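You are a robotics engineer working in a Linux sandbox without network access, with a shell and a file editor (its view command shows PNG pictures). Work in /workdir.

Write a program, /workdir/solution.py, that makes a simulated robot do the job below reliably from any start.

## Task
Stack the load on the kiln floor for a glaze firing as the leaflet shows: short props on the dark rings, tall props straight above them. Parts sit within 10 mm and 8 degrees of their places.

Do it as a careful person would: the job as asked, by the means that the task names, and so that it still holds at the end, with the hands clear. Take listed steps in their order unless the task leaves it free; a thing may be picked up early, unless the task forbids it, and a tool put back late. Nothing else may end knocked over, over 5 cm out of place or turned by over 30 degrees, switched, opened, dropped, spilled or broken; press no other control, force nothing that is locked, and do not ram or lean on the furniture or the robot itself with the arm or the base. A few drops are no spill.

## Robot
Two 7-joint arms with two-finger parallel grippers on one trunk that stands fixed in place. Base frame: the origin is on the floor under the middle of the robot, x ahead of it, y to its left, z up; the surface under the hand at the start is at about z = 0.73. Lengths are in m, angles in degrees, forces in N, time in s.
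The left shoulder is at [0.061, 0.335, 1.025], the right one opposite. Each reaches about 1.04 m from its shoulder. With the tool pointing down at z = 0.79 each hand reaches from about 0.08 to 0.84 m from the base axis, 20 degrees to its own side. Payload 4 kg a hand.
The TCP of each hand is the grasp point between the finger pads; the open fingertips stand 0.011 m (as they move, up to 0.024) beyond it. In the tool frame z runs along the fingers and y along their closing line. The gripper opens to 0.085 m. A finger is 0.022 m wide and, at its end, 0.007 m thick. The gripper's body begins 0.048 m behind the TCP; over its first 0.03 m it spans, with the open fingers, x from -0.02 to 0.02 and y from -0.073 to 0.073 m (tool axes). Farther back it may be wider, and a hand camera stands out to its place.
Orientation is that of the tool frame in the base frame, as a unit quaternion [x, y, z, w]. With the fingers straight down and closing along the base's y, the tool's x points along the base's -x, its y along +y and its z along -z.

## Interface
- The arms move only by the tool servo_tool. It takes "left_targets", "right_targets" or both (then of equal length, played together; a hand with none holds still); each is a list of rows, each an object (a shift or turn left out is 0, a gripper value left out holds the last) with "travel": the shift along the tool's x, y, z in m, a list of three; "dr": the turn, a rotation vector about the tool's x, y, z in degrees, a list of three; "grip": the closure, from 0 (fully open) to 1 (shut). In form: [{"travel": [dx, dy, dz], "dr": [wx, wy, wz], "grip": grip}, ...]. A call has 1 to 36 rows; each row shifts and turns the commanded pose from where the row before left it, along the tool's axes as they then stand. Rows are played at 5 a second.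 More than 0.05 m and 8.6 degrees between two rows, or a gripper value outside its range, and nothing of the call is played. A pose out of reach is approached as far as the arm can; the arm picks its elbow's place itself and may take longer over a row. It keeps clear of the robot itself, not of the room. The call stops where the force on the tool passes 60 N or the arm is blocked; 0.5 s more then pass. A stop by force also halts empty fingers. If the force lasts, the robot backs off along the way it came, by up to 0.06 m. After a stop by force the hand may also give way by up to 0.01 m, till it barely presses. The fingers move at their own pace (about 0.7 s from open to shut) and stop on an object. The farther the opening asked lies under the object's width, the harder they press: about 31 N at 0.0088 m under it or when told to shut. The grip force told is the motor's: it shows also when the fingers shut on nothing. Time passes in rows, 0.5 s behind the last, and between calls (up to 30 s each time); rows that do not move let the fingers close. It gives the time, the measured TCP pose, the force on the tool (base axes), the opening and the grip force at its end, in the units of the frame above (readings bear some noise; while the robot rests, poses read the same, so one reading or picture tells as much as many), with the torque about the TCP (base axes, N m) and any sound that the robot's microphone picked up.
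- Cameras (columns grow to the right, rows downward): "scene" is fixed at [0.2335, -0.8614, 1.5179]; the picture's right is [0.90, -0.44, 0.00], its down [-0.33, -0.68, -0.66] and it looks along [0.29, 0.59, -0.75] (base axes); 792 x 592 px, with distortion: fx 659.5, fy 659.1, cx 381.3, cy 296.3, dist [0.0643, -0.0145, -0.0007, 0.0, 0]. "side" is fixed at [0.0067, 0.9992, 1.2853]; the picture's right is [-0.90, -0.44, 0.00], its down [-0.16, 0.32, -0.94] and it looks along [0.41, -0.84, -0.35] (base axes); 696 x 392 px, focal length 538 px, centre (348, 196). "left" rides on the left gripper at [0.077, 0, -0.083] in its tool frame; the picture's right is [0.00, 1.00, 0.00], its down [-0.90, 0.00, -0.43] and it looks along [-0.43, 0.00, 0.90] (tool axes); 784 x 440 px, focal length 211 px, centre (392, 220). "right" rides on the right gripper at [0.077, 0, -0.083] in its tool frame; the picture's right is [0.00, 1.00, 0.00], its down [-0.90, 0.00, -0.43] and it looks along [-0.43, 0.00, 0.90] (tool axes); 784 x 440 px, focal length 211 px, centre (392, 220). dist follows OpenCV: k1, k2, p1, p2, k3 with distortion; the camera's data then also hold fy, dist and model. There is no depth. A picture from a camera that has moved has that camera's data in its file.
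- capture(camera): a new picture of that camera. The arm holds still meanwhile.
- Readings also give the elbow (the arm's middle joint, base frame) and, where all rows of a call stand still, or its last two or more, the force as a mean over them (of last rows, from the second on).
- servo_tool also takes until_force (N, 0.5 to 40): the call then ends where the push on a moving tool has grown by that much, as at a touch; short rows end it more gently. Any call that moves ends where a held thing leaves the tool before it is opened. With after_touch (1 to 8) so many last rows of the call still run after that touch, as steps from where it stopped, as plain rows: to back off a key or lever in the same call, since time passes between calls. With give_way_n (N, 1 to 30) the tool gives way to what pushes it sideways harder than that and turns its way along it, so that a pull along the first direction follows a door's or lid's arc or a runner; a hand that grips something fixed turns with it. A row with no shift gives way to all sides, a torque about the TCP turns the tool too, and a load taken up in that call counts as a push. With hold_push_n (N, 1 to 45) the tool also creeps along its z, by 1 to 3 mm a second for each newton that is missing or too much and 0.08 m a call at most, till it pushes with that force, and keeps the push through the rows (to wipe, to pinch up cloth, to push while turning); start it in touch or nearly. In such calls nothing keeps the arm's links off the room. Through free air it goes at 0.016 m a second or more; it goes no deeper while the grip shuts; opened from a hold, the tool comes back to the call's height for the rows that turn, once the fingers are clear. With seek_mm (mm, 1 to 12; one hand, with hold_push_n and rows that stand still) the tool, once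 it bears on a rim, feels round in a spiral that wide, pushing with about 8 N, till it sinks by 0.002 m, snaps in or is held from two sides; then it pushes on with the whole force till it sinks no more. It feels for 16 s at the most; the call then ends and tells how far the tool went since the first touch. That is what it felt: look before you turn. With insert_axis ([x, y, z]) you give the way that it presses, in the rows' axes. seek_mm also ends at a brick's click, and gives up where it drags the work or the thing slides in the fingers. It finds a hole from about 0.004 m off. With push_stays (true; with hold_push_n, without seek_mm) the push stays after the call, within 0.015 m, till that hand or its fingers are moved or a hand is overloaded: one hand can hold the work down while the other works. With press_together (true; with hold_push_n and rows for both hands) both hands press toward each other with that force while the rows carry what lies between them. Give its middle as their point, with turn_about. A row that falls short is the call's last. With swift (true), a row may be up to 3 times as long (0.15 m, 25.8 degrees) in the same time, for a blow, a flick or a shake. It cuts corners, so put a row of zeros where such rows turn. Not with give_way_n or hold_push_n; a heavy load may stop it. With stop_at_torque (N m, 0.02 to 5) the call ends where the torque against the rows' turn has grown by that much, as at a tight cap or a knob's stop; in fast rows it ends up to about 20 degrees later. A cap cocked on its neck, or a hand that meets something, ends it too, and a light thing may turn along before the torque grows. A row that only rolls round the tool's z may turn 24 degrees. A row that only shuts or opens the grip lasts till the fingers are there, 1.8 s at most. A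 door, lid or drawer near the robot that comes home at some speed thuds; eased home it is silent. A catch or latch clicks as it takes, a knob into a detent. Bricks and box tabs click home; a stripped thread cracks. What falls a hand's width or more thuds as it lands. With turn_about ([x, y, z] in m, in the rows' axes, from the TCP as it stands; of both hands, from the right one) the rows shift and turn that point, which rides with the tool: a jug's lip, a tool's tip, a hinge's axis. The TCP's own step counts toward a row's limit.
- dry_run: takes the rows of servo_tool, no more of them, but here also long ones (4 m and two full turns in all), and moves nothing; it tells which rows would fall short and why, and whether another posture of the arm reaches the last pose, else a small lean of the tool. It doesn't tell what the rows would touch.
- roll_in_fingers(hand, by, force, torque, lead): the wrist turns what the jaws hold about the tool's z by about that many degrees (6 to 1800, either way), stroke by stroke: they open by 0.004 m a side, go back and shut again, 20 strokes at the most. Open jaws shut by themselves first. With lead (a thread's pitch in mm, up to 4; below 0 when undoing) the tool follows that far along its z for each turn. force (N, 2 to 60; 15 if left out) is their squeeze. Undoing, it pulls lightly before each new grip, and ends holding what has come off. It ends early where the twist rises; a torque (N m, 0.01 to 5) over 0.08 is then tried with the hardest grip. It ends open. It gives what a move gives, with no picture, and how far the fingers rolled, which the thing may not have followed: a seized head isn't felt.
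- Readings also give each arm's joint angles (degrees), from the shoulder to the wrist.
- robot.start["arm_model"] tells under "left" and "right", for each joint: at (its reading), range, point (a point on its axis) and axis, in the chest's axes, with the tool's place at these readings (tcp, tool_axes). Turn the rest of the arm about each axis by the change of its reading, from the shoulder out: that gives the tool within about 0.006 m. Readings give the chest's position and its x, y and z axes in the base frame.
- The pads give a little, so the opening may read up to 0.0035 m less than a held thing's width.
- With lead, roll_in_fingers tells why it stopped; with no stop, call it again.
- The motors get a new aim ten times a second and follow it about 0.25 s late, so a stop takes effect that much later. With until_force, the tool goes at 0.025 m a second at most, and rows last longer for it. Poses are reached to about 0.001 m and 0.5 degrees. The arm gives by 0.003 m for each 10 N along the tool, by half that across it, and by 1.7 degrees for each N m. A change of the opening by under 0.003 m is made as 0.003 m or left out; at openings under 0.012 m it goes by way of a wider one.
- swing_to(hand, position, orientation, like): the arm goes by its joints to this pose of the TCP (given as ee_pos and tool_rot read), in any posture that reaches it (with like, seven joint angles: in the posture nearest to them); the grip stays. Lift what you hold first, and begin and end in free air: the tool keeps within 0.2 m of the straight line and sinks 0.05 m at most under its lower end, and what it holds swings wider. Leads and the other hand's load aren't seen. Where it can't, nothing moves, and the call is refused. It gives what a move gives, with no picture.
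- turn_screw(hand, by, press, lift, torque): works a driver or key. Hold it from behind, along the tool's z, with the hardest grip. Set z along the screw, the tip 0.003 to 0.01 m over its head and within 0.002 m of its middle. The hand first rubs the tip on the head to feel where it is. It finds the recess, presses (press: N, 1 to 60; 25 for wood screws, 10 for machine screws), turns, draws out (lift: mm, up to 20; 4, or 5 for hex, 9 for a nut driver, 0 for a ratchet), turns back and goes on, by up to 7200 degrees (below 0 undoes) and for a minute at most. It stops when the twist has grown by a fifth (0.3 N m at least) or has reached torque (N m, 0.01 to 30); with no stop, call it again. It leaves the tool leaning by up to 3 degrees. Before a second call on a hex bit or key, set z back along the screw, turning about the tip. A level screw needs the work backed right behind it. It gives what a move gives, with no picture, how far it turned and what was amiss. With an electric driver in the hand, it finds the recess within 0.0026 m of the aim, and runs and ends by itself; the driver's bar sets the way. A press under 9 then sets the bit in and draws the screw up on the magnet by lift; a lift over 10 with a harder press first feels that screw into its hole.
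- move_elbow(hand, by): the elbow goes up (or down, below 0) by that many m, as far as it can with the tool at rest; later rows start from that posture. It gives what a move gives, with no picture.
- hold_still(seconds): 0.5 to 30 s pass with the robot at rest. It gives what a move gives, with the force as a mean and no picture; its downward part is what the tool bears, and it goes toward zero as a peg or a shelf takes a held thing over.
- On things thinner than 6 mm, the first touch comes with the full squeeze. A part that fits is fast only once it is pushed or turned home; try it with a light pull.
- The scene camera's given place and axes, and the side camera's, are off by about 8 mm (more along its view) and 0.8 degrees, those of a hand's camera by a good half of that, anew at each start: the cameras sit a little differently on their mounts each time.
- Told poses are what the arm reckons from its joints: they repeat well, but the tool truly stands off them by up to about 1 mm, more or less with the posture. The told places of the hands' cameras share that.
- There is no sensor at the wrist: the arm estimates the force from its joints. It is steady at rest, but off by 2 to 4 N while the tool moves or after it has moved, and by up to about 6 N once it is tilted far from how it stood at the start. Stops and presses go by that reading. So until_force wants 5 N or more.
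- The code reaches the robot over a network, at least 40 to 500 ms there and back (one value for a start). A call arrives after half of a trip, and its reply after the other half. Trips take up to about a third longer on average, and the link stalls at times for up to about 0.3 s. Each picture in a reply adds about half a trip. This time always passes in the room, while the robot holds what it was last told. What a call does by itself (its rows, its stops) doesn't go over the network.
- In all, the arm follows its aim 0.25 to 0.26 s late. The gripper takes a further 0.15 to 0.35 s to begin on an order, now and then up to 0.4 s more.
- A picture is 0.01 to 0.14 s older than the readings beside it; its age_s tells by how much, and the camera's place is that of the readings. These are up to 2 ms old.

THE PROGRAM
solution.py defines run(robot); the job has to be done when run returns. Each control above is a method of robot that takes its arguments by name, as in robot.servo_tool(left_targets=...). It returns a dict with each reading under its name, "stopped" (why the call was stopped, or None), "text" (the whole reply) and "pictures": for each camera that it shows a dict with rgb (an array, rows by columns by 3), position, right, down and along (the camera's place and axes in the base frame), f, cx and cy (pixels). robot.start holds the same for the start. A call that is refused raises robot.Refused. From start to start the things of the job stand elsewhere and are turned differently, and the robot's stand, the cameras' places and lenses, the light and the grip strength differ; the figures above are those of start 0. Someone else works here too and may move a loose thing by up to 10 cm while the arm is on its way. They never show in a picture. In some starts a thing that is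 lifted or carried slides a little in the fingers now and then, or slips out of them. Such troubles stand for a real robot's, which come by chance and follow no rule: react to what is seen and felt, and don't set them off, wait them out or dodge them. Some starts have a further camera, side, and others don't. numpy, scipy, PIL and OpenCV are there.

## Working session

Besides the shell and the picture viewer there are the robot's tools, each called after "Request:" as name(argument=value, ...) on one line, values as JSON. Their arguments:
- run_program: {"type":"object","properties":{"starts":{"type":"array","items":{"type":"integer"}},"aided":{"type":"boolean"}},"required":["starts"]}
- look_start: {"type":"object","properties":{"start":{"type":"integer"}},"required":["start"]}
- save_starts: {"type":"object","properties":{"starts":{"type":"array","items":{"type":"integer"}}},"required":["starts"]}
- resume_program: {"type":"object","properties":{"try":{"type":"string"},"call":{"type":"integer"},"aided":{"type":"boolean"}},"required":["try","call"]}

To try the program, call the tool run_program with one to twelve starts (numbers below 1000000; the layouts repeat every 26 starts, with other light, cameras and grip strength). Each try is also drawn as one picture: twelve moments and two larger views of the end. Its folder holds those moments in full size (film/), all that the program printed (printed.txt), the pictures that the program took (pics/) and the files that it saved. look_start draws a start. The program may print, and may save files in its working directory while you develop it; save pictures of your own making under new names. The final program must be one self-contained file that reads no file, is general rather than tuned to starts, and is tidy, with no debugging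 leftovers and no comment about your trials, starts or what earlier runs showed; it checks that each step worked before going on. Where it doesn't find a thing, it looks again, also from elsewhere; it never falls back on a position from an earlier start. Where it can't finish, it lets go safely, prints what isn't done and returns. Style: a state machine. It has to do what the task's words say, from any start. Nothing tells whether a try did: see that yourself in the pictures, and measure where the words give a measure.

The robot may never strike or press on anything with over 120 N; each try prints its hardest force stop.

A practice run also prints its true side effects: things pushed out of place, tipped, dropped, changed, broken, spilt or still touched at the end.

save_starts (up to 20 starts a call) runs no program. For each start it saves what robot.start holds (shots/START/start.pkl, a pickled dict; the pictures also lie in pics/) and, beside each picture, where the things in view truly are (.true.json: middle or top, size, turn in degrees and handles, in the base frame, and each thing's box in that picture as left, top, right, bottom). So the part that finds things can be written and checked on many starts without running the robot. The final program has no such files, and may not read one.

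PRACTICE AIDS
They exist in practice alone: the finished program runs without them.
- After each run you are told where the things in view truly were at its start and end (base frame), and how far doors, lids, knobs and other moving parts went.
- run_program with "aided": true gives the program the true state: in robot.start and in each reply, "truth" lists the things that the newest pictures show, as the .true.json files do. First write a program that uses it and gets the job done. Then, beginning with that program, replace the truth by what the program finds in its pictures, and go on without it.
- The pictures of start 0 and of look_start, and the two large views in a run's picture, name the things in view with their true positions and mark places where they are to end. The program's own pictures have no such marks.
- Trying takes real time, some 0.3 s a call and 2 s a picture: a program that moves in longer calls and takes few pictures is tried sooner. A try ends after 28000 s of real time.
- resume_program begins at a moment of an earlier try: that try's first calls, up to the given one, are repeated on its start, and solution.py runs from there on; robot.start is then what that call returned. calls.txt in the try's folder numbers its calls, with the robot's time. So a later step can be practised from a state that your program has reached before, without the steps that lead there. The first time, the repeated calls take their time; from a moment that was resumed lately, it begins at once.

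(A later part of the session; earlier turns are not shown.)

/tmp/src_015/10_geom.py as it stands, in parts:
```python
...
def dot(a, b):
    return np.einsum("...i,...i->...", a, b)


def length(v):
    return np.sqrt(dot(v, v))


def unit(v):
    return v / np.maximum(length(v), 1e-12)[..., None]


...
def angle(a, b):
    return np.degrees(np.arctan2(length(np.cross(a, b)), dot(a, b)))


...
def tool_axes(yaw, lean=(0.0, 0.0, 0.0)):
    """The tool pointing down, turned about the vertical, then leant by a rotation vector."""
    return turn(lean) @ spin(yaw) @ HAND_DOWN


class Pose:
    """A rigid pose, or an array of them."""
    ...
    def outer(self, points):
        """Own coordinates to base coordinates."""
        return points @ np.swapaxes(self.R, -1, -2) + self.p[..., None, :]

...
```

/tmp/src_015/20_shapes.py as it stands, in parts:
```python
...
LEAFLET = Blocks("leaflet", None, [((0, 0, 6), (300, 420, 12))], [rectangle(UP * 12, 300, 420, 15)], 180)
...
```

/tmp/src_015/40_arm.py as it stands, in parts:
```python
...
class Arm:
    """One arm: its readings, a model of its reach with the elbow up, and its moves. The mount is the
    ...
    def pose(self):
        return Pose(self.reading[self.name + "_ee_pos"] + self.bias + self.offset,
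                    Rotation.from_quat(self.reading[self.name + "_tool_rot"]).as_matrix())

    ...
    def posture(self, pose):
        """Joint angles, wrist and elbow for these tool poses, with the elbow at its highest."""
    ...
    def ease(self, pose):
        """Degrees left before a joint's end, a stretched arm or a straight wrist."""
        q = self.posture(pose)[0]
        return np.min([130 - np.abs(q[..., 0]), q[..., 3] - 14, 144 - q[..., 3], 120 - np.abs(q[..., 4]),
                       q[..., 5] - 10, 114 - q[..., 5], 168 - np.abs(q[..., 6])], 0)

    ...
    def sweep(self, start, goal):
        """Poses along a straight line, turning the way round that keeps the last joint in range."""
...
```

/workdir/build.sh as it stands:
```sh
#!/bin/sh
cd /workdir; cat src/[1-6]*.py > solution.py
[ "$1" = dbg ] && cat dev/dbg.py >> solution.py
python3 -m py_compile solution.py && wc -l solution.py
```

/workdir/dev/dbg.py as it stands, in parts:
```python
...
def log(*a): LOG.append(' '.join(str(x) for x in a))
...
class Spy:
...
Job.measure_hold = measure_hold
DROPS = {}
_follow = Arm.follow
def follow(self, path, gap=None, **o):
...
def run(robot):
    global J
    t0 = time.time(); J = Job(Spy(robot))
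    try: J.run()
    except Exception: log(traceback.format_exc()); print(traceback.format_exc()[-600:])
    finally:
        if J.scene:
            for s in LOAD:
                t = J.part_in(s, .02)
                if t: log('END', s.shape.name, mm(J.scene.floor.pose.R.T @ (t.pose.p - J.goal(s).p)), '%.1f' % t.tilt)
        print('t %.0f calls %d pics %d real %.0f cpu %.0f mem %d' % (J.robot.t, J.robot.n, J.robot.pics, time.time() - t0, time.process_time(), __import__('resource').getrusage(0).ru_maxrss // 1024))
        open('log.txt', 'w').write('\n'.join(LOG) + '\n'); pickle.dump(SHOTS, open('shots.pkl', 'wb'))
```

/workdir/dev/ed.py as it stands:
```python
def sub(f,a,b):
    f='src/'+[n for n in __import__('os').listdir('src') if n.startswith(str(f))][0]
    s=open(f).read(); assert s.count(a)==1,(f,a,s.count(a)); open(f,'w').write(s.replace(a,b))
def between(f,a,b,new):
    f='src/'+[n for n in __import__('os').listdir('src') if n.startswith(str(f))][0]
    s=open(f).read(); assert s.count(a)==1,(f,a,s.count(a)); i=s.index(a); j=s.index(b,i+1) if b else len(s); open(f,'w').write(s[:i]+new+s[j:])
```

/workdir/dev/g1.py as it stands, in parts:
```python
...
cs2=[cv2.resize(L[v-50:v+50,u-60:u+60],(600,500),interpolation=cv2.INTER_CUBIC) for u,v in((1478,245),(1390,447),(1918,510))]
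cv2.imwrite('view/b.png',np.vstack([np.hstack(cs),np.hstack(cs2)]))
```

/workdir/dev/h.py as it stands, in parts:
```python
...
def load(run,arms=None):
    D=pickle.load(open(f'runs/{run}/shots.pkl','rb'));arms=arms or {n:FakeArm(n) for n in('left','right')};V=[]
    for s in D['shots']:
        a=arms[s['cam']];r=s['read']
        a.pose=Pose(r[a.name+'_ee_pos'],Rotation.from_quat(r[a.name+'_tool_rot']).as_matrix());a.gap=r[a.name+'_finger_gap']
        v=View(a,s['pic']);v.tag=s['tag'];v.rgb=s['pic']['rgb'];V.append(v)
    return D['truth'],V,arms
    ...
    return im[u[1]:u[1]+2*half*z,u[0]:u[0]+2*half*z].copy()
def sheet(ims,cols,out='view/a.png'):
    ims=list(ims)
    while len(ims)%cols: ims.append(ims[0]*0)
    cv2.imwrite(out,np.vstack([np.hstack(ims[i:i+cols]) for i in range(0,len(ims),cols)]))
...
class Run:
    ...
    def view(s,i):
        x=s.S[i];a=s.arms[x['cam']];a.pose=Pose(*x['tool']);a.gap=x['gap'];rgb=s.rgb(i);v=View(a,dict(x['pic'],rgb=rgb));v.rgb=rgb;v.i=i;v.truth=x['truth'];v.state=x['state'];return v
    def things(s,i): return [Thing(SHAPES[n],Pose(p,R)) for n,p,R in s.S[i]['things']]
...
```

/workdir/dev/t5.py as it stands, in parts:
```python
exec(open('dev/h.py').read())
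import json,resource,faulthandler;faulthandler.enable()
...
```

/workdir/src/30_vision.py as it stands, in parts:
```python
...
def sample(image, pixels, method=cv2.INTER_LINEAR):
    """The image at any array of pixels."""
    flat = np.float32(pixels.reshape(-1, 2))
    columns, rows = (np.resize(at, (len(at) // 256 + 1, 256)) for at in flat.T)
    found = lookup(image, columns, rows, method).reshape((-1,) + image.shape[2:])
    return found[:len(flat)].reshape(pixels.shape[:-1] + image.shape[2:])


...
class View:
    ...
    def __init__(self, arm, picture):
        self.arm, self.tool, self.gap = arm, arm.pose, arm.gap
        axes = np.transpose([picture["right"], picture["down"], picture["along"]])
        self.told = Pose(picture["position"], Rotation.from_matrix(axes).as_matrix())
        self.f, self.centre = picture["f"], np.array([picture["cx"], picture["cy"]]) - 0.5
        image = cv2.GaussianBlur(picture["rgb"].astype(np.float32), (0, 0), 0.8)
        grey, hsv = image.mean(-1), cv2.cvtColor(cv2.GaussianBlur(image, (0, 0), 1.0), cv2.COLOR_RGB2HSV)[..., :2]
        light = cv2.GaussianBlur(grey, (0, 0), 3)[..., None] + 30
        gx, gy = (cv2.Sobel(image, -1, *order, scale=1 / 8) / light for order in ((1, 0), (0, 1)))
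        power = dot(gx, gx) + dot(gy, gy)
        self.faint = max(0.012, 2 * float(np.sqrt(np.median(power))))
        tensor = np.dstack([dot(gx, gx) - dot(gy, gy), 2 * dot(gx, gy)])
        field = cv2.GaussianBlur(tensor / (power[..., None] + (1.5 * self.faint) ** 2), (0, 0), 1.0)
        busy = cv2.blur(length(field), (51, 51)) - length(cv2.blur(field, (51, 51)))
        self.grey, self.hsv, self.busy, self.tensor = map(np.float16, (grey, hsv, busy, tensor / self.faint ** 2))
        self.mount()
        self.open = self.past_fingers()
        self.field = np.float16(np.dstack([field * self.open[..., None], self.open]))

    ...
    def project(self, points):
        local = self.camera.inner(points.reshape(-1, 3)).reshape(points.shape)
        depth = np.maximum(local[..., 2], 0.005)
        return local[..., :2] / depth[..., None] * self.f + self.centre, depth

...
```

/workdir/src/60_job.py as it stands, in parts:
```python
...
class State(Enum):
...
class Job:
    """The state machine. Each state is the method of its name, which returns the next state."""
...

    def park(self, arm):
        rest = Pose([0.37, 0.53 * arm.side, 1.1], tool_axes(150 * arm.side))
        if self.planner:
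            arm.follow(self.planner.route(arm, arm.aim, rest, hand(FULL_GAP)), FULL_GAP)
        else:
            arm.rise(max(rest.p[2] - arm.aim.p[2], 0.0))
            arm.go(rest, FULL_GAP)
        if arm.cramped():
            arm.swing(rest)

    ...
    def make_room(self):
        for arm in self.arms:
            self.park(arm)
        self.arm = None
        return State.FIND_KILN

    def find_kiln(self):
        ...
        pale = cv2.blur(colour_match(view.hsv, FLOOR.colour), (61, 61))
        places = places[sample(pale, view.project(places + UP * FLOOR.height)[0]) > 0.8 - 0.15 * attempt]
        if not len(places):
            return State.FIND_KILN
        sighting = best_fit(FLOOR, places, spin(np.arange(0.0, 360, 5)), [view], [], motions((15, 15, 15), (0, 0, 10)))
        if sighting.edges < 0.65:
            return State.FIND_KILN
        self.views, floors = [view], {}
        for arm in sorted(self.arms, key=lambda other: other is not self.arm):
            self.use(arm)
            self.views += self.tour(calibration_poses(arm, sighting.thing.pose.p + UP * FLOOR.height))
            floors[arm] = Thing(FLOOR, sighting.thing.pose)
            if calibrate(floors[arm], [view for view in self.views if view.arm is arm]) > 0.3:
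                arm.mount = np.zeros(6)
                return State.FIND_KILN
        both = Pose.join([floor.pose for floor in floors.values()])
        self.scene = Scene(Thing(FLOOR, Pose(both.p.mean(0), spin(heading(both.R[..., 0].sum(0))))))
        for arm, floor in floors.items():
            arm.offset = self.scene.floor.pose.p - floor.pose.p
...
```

```bash
cd /workdir && cat > /tmp/a.py <<'EOF'
exec(open('dev/h.py').read())
ims=[];seen=set()
for d in sorted(glob.glob('runs/01[5-7]_start*')):
    n=int(d.split('start')[1])%26
    if n in seen or not os.path.exists(d+'/shots.pkl'): continue
    seen.add(n);r=Run(d[5:]);L=[t for t in r.things(40) if t.shape is LEAFLET][0]
    X,Y=np.meshgrid(np.linspace(.15,-.15,300),np.linspace(.21,-.21,420),indexing='ij');P=L.pose.outer(np.stack([X,Y,0*X+.012],-1).reshape(-1,3)).reshape(300,420,3)
    c=L.middle;best=None
    for i,s in enumerate(r.S):
        cam=np.array(s['pic']['position']);al=np.array(s['pic']['along'])
        if angle(c-cam,al)<50:
            k=length(cam-c)/max(.1,dot(unit(cam-c),L.pose.axis))*(1+(angle(c-cam,al)/35)**2)
            if best is None or k<best[0]: best=(k,i)
    v=r.view(best[1]);im=sample(v.rgb,v.project(P)[0],cv2.INTER_CUBIC);im=np.uint8(np.clip(im*235/np.percentile(im.reshape(-1,3),90,axis=0),0,255))[:,:,::-1].copy()
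    cv2.putText(im,str(n),(3,16),0,.6,(0,0,255),2);ims.append(im)
print(len(ims),sorted(seen));sheet(ims[:12],4,'view/a.png');sheet(ims[12:],4,'view/b.png')
EOF
python3 /tmp/a.py
```

```text
26 [0, 1, 2, 3, 4, 5, 6, 7, 8, 9, 10, 11, 12, 13, 14, 15, 16, 17, 18, 19, 20, 21, 22, 23, 24, 25]
```

View /workdir/view/a.png

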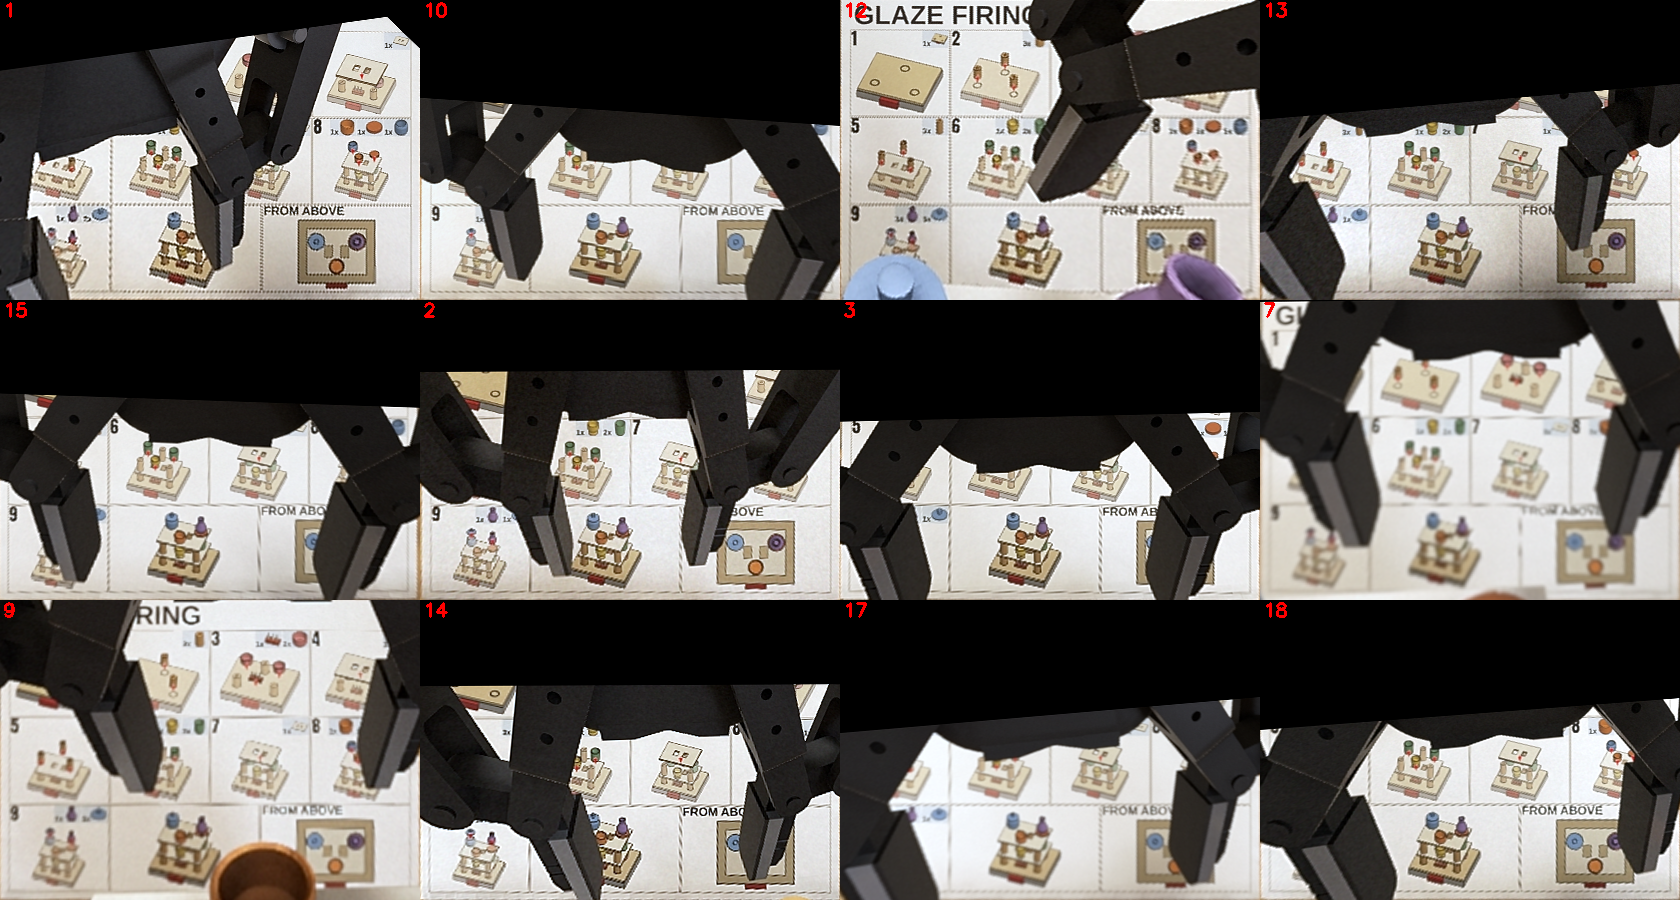

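View /workdir/view/b.png

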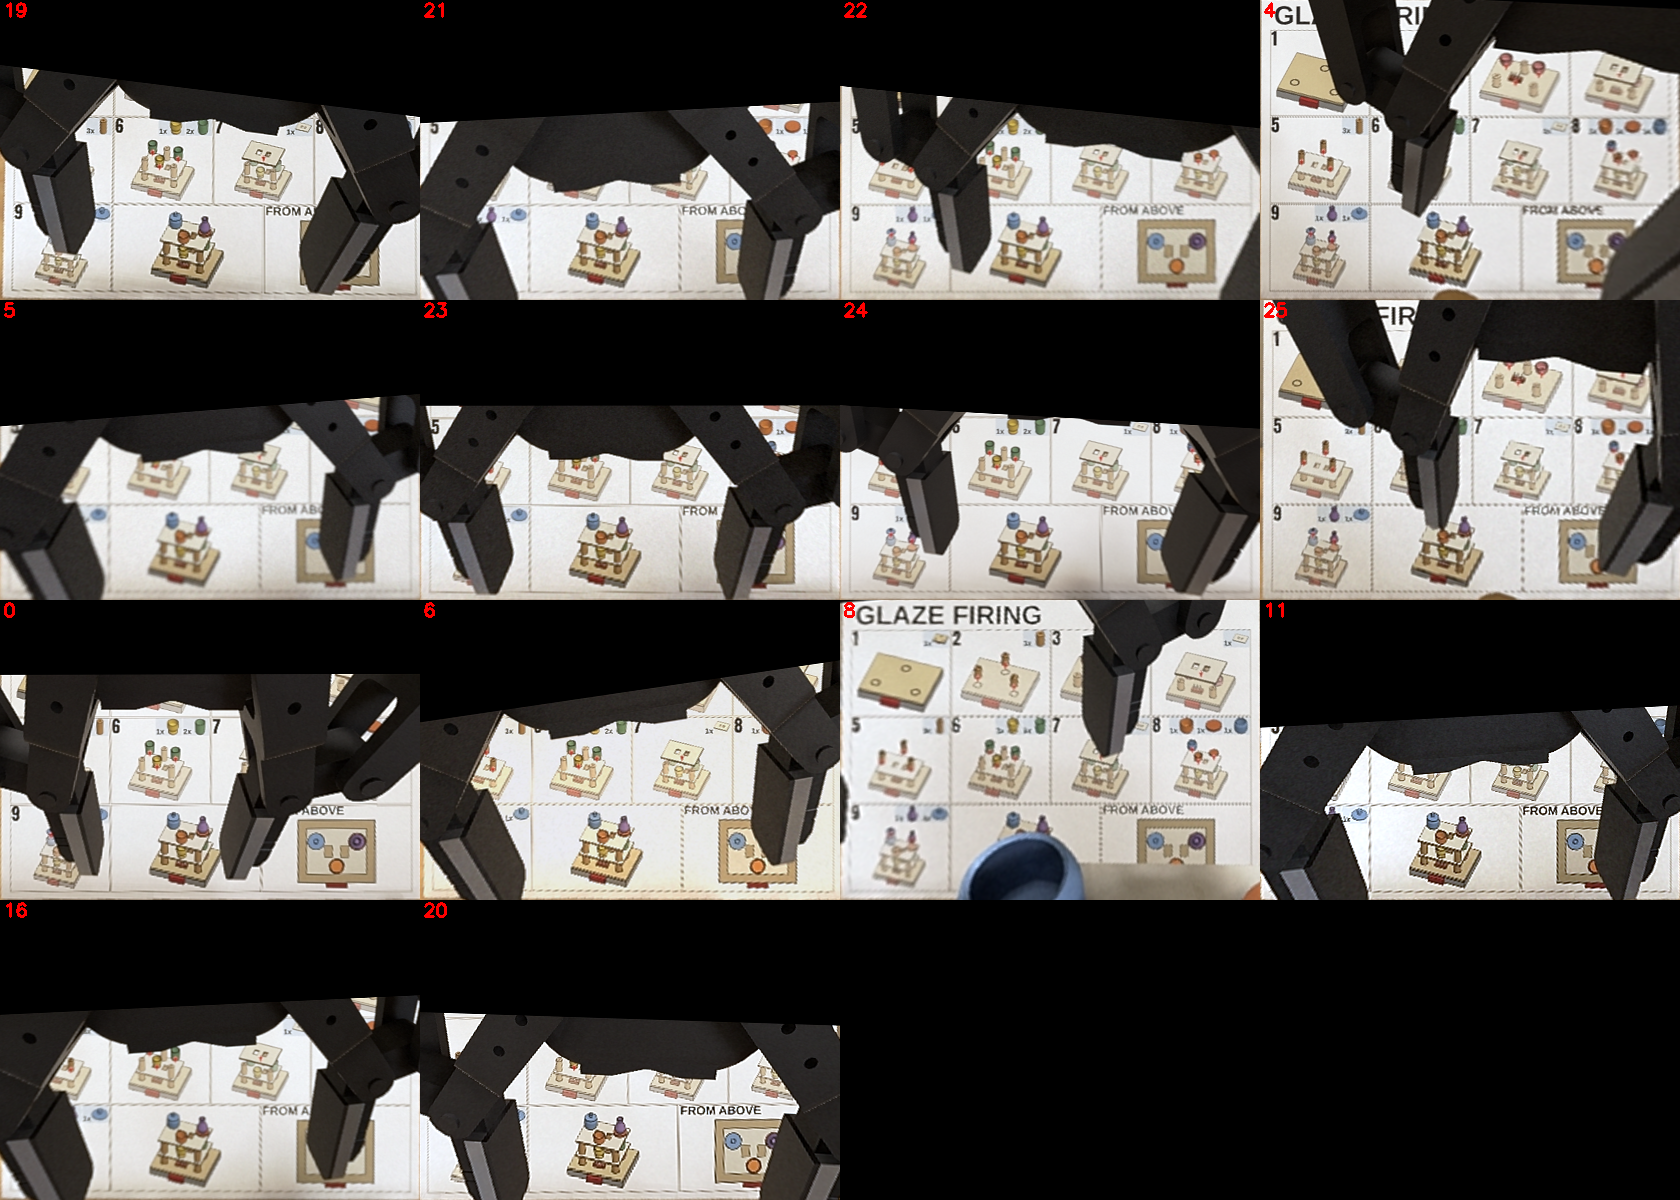

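View /workdir/runs/017_start32/film.png

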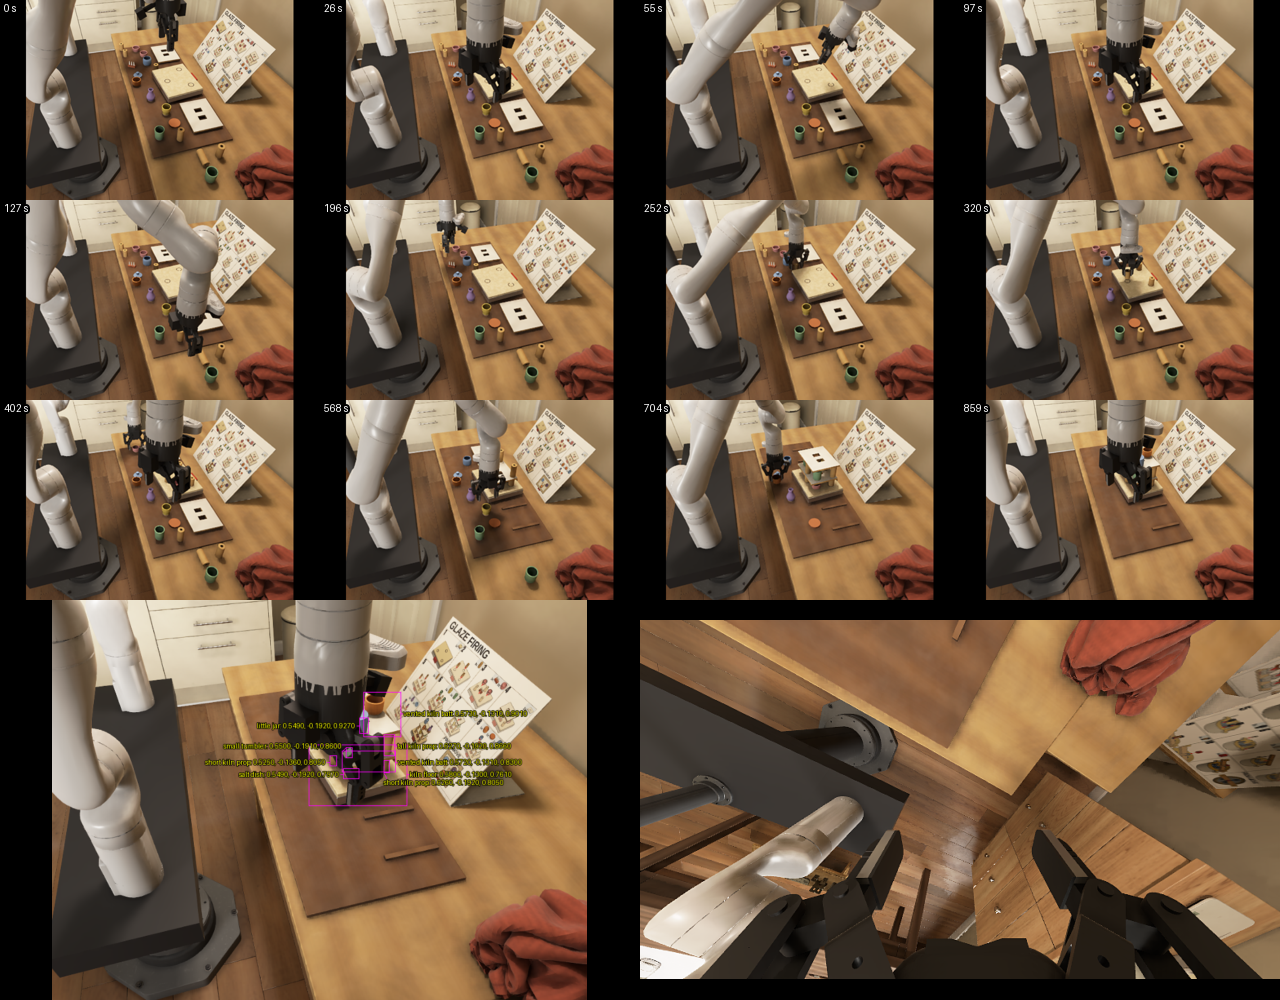

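```bash
cd /workdir && python3 - <<'EOF'
import glob,re
for f in sorted(glob.glob('runs/01[67]_start*/log.txt')):
    L=open(f).read().split('\n');st='';nm='';o=[]
    for i,l in enumerate(L):
        if re.match('[A-Z_]+ t=',l): st=l.split()[0]
        if l.startswith('  plan'): nm=l[7:l.index('[')]
        m=re.search(r'hold expected(?: err(\[.*?\]) tilt (\S+))?.*change (\[.*?\]) (\d+) \| now(.*)',l)
        if m:
            c=eval(m[3]);e=eval(m[1]) if m[1] else [0];n=re.search(r'err(\[.*?\])',m[5]);n=eval(n[1]) if n else [0]
            if max(map(abs,c))>2.8 or max(map(abs,n))>2.8 or int(m[4])>2: o.append(f'   {st} {nm} exp {e} {m[2]} change {c} {m[4]} now {m[5]}')
    print(f[5:-8],'plans',sum(l.startswith('  plan') for l in L),'VIA',sum('VIA' in l for l in L),'inspects',sum(L[i].startswith('INSPECT') and L[i+1].startswith('    pic') for i in range(len(L)-1)),'surveys',sum(l.startswith('SURVEY') for l in L),'dry',sum('dry:' in l for l in L));print(*o,sep='\n',end='\n' if o else '')
EOF
grep -h "stopped:" runs/01[67]*/log.txt | cut -c1-170 | head -20
```

```text
016_start14 plans 20 VIA 1 inspects 7 surveys 1 dry 0
   SET_DOWN disc  exp [0] None change [0.1, -0.0, -4.3] 0 now 
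016_start17 plans 20 VIA 0 inspects 5 surveys 1 dry 0
   SET_DOWN tall prop  exp [0.6, 0.3, 3.4] 0/1 change [-0.4, 0.4, -3.4] 1 now  err[0.2,0.7,-0.0] tilt 0/1
   SET_DOWN tall prop  exp [0.5, 0.6, 3.0] 0/1 change [-0.1, 0.6, -3.2] 0 now  err[0.5,1.1,-0.2] tilt 0/1
   SET_DOWN disc  exp [0] None change [0.0, -0.1, -3.1] 0 now 
016_start18 plans 28 VIA 0 inspects 26 surveys 1 dry 0
   LIFT short prop  exp [-3.3, 1.1, -0.4] 0/0 change [0.0, 0.0, 0.0] 0 now  err[-3.3,1.1,-0.4] tilt 0/0
016_start19 plans 19 VIA 0 inspects 6 surveys 1 dry 0
   SET_DOWN tumbler  exp [0.4, -0.2, -3.1] 0/2 change [0.1, -0.2, 4.1] 0 now  err[0.5,-0.4,0.9] tilt 0/2
016_start21 plans 19 VIA 0 inspects 6 surveys 1 dry 0
016_start22 plans 19 VIA 0 inspects 4 surveys 1 dry 0
   SET_DOWN tall prop  exp [3.4, 0.9, 15.5] 0/3 change [-0.2, -0.4, -15.2] 1 now  err[3.3,0.6,0.4] tilt 1/3
016_start4 plans 23 VIA 2 inspects 8 surveys 1 dry 0
   LIFT tumbler  exp [0.9, 0.0, 3.0] 90/88 change [0.0, 0.0, 0.0] 0 now  err[0.9,0.0,3.0] tilt 90/88
   SET_DOWN tumbler  exp [1.6, -2.1, -1.6] 90/86 change [0.2, 0.2, 4.4] 0 now  err[1.8,-1.9,2.8] tilt 90/86
016_start5 plans 20 VIA 0 inspects 5 surveys 1 dry 0
017_start18 plans 19 VIA 0 inspects 4 surveys 1 dry 0
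   LIFT short prop  exp [-3.7, -0.0, -0.4] 0/0 change [0.0, 0.0, 0.0] 0 now  err[-3.7,-0.0,-0.4] tilt 0/0
   SET_DOWN tall prop  exp [-3.2, 1.3, 0.4] 0/0 change [0.0, 0.0, 0.0] 0 now  err[-3.2,1.3,0.4] tilt 0/0
017_start23 plans 20 VIA 1 inspects 7 surveys 1 dry 0
   SET_DOWN batt  exp [1.2, -0.4, 3.2] 0/0 change [0.0, -0.7, -2.9] 0 now  err[1.2,-1.1,0.3] tilt 0/0 dyaw 0.2
   LIFT tall prop  exp [1.2, -4.9, -0.8] 91/90 change [0.0, 0.0, 0.0] 0 now  err[1.2,-4.9,-0.8] tilt 91/90
   SET_DOWN tall prop  exp [1.1, 1.2, -4.4] 0/179 change [0.3, 0.1, -1.2] 0 now  err[1.4,1.3,-5.6] tilt 0/179
   LIFT batt  exp [3.0, -0.4, 0.5] 0/0 change [0.0, 0.0, 0.0] 0 now  err[3.0,-0.4,0.5] tilt 0/0 dyaw 0.2
017_start24 plans 24 VIA 2 inspects 8 surveys 1 dry 0
   LIFT tumbler  exp [-0.4, 1.8, 2.7] 90/88 change [0.2, -4.8, 3.6] 12 now  err[-0.2,-3.0,6.3] tilt 102/88
   SET_DOWN tumbler  exp [-0.2, -3.0, 6.3] 102/88 change [0.0, 0.0, 0.0] 0 now  err[-0.2,-3.0,6.3] tilt 102/88
   SET_DOWN tumbler  exp [-0.7, -2.5, 6.0] 90/76 change [0.0, 0.0, 0.0] 0 now  err[-0.7,-2.5,6.0] tilt 90/76
017_start25 plans 19 VIA 0 inspects 6 surveys 1 dry 0
017_start26 plans 20 VIA 0 inspects 6 surveys 1 dry 0
   SET_DOWN cone pack  exp [0.5, 1.0, 3.9] 0/0 change [-0.0, 0.3, -4.4] 0 now  err[0.5,1.3,-0.5] tilt 0/0 dyaw 0.3
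017_start32 plans 19 VIA 0 inspects 7 surveys 1 dry 0
017_start34 plans 19 VIA 0 inspects 5 surveys 1 dry 0
017_start37 plans 20 VIA 0 inspects 7 surveys 1 dry 0
017_start42 plans 20 VIA 1 inspects 6 surveys 1 dry 0
   SET_DOWN short prop  exp [0.7, -1.0, 4.1] 0/0 change [-0.3, -0.1, -3.3] 0 now  err[0.5,-1.1,0.8] tilt 0/0
   SET_DOWN tumbler  exp [0.3, -0.6, -2.8] 0/1 change [-0.1, -0.1, 3.3] 0 now  err[0.2,-0.7,0.5] tilt 0/1
   SET_DOWN tumbler  exp [0.4, -3.1, -3.0] 0/6 change [0.7, 0.2, 2.9] 0 now  err[1.1,-3.0,-0.1] tilt 0/6
017_start46 plans 20 VIA 0 inspects 8 surveys 1 dry 0
   LIFT short prop  exp [-0.0, -3.3, -0.3] 90/90 change [0.0, 0.0, 0.0] 0 now  err[-0.0,-3.3,-0.3] tilt 90/90
   SET_DOWN short prop  exp [1.0, -0.6, -2.9] 0/0 change [0.0, 0.0, 0.0] 0 now  err[1.0,-0.6,-2.9] tilt 0/0
   SET_DOWN batt  exp [-0.1, -0.0, 10.4] 0/0 change [0.2, -0.9, -10.1] 0 now  err[0.1,-0.9,0.3] tilt 0/0 dyaw 0.5
```

```bash
cd /workdir && python3 - <<'EOF'
s=open('dev/dbg.py').read()
s=s.replace("DROPS = {}\n","DROPS = {}; NDROPS = 2\n")
s=s.replace("    t0 = time.time(); J = Job(Spy(robot))\n","""    t0 = time.time(); J = Job(Spy(robot))
    rng = np.random.default_rng(int(robot.start['pictures']['left']['rgb'][::9, ::9].sum()))
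    for k in rng.choice(np.arange(1, 21), NDROPS, replace=False): DROPS[int(k)] = rng.uniform(.15, 1)
""")
open('dev/dbg.py','w').write(s)
exec(open('dev/ed.py').read())
sub(60,'''    def park(self, arm):
        rest = Pose([0.37, 0.53 * arm.side, 1.1], tool_axes(150 * arm.side))
''','''    def park(self, arm, ahead=0.37, aside=0.53):
        rest = Pose([ahead, aside * arm.side, 1.1], tool_axes(150 * arm.side))
''')
sub(60,'''        if arm:
            self.park(arm)
        return State.DONE''','''        for arm in sorted(self.arms, key=lambda other: other is not self.arm):
            self.park(arm, 0.12, 0.68)
        return State.DONE''')
EOF
cat > /tmp/a.py <<'EOF'
exec(open('dev/h.py').read())
import pickle
st=pickle.load(open('shots/0/start.pkl','rb'))
class R: start=st
for n in('left','right'):
    a=Arm(R,n);p=Pose([.12,.68*a.side,1.1],tool_axes(150*a.side));print(a.ease(p),a.posture(p)[0].round(),a.ease(a.sweep(Pose([.37,.53*a.side,1.1],tool_axes(150*a.side)),p)).min())
EOF
python3 /tmp/a.py; ./build.sh dbg
```

```text
30.325285847243308 [-80.   5.   0.  91.   0.  84. 110.] 30.027890439849642
30.308519365614444 [-80.   5.   0.  91.   0.  84. 110.] 29.93640554307376
1853 solution.py
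```

View /workdir/start0/pics/000_side.png

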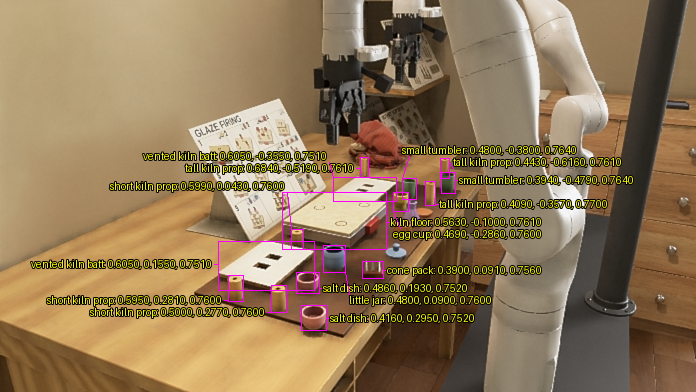

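```bash
cd /workdir && python3 - <<'EOF'
exec(open('dev/ed.py').read())
sub(60,"def park(self, arm, ahead=0.37, aside=0.53):\n        rest = Pose([ahead, aside * arm.side, 1.1]","def park(self, arm, ahead=0.37):\n        rest = Pose([ahead, 0.53 * arm.side, 1.1]")
sub(60,"self.park(arm, 0.12, 0.68)","self.park(arm, 0.2)")
EOF
sed -i 's/\[.12,.68/[.2,.53/' /tmp/a.py; python3 /tmp/a.py; ./build.sh dbg
```

```text
29.424935045682147 [-55. -10.  -0. 106.   0.  85.  85.] 29.424935045682147
29.573187692783705 [-54. -10.  -0. 105.  -0.  84.  84.] 29.573187692783705
1853 solution.py
```

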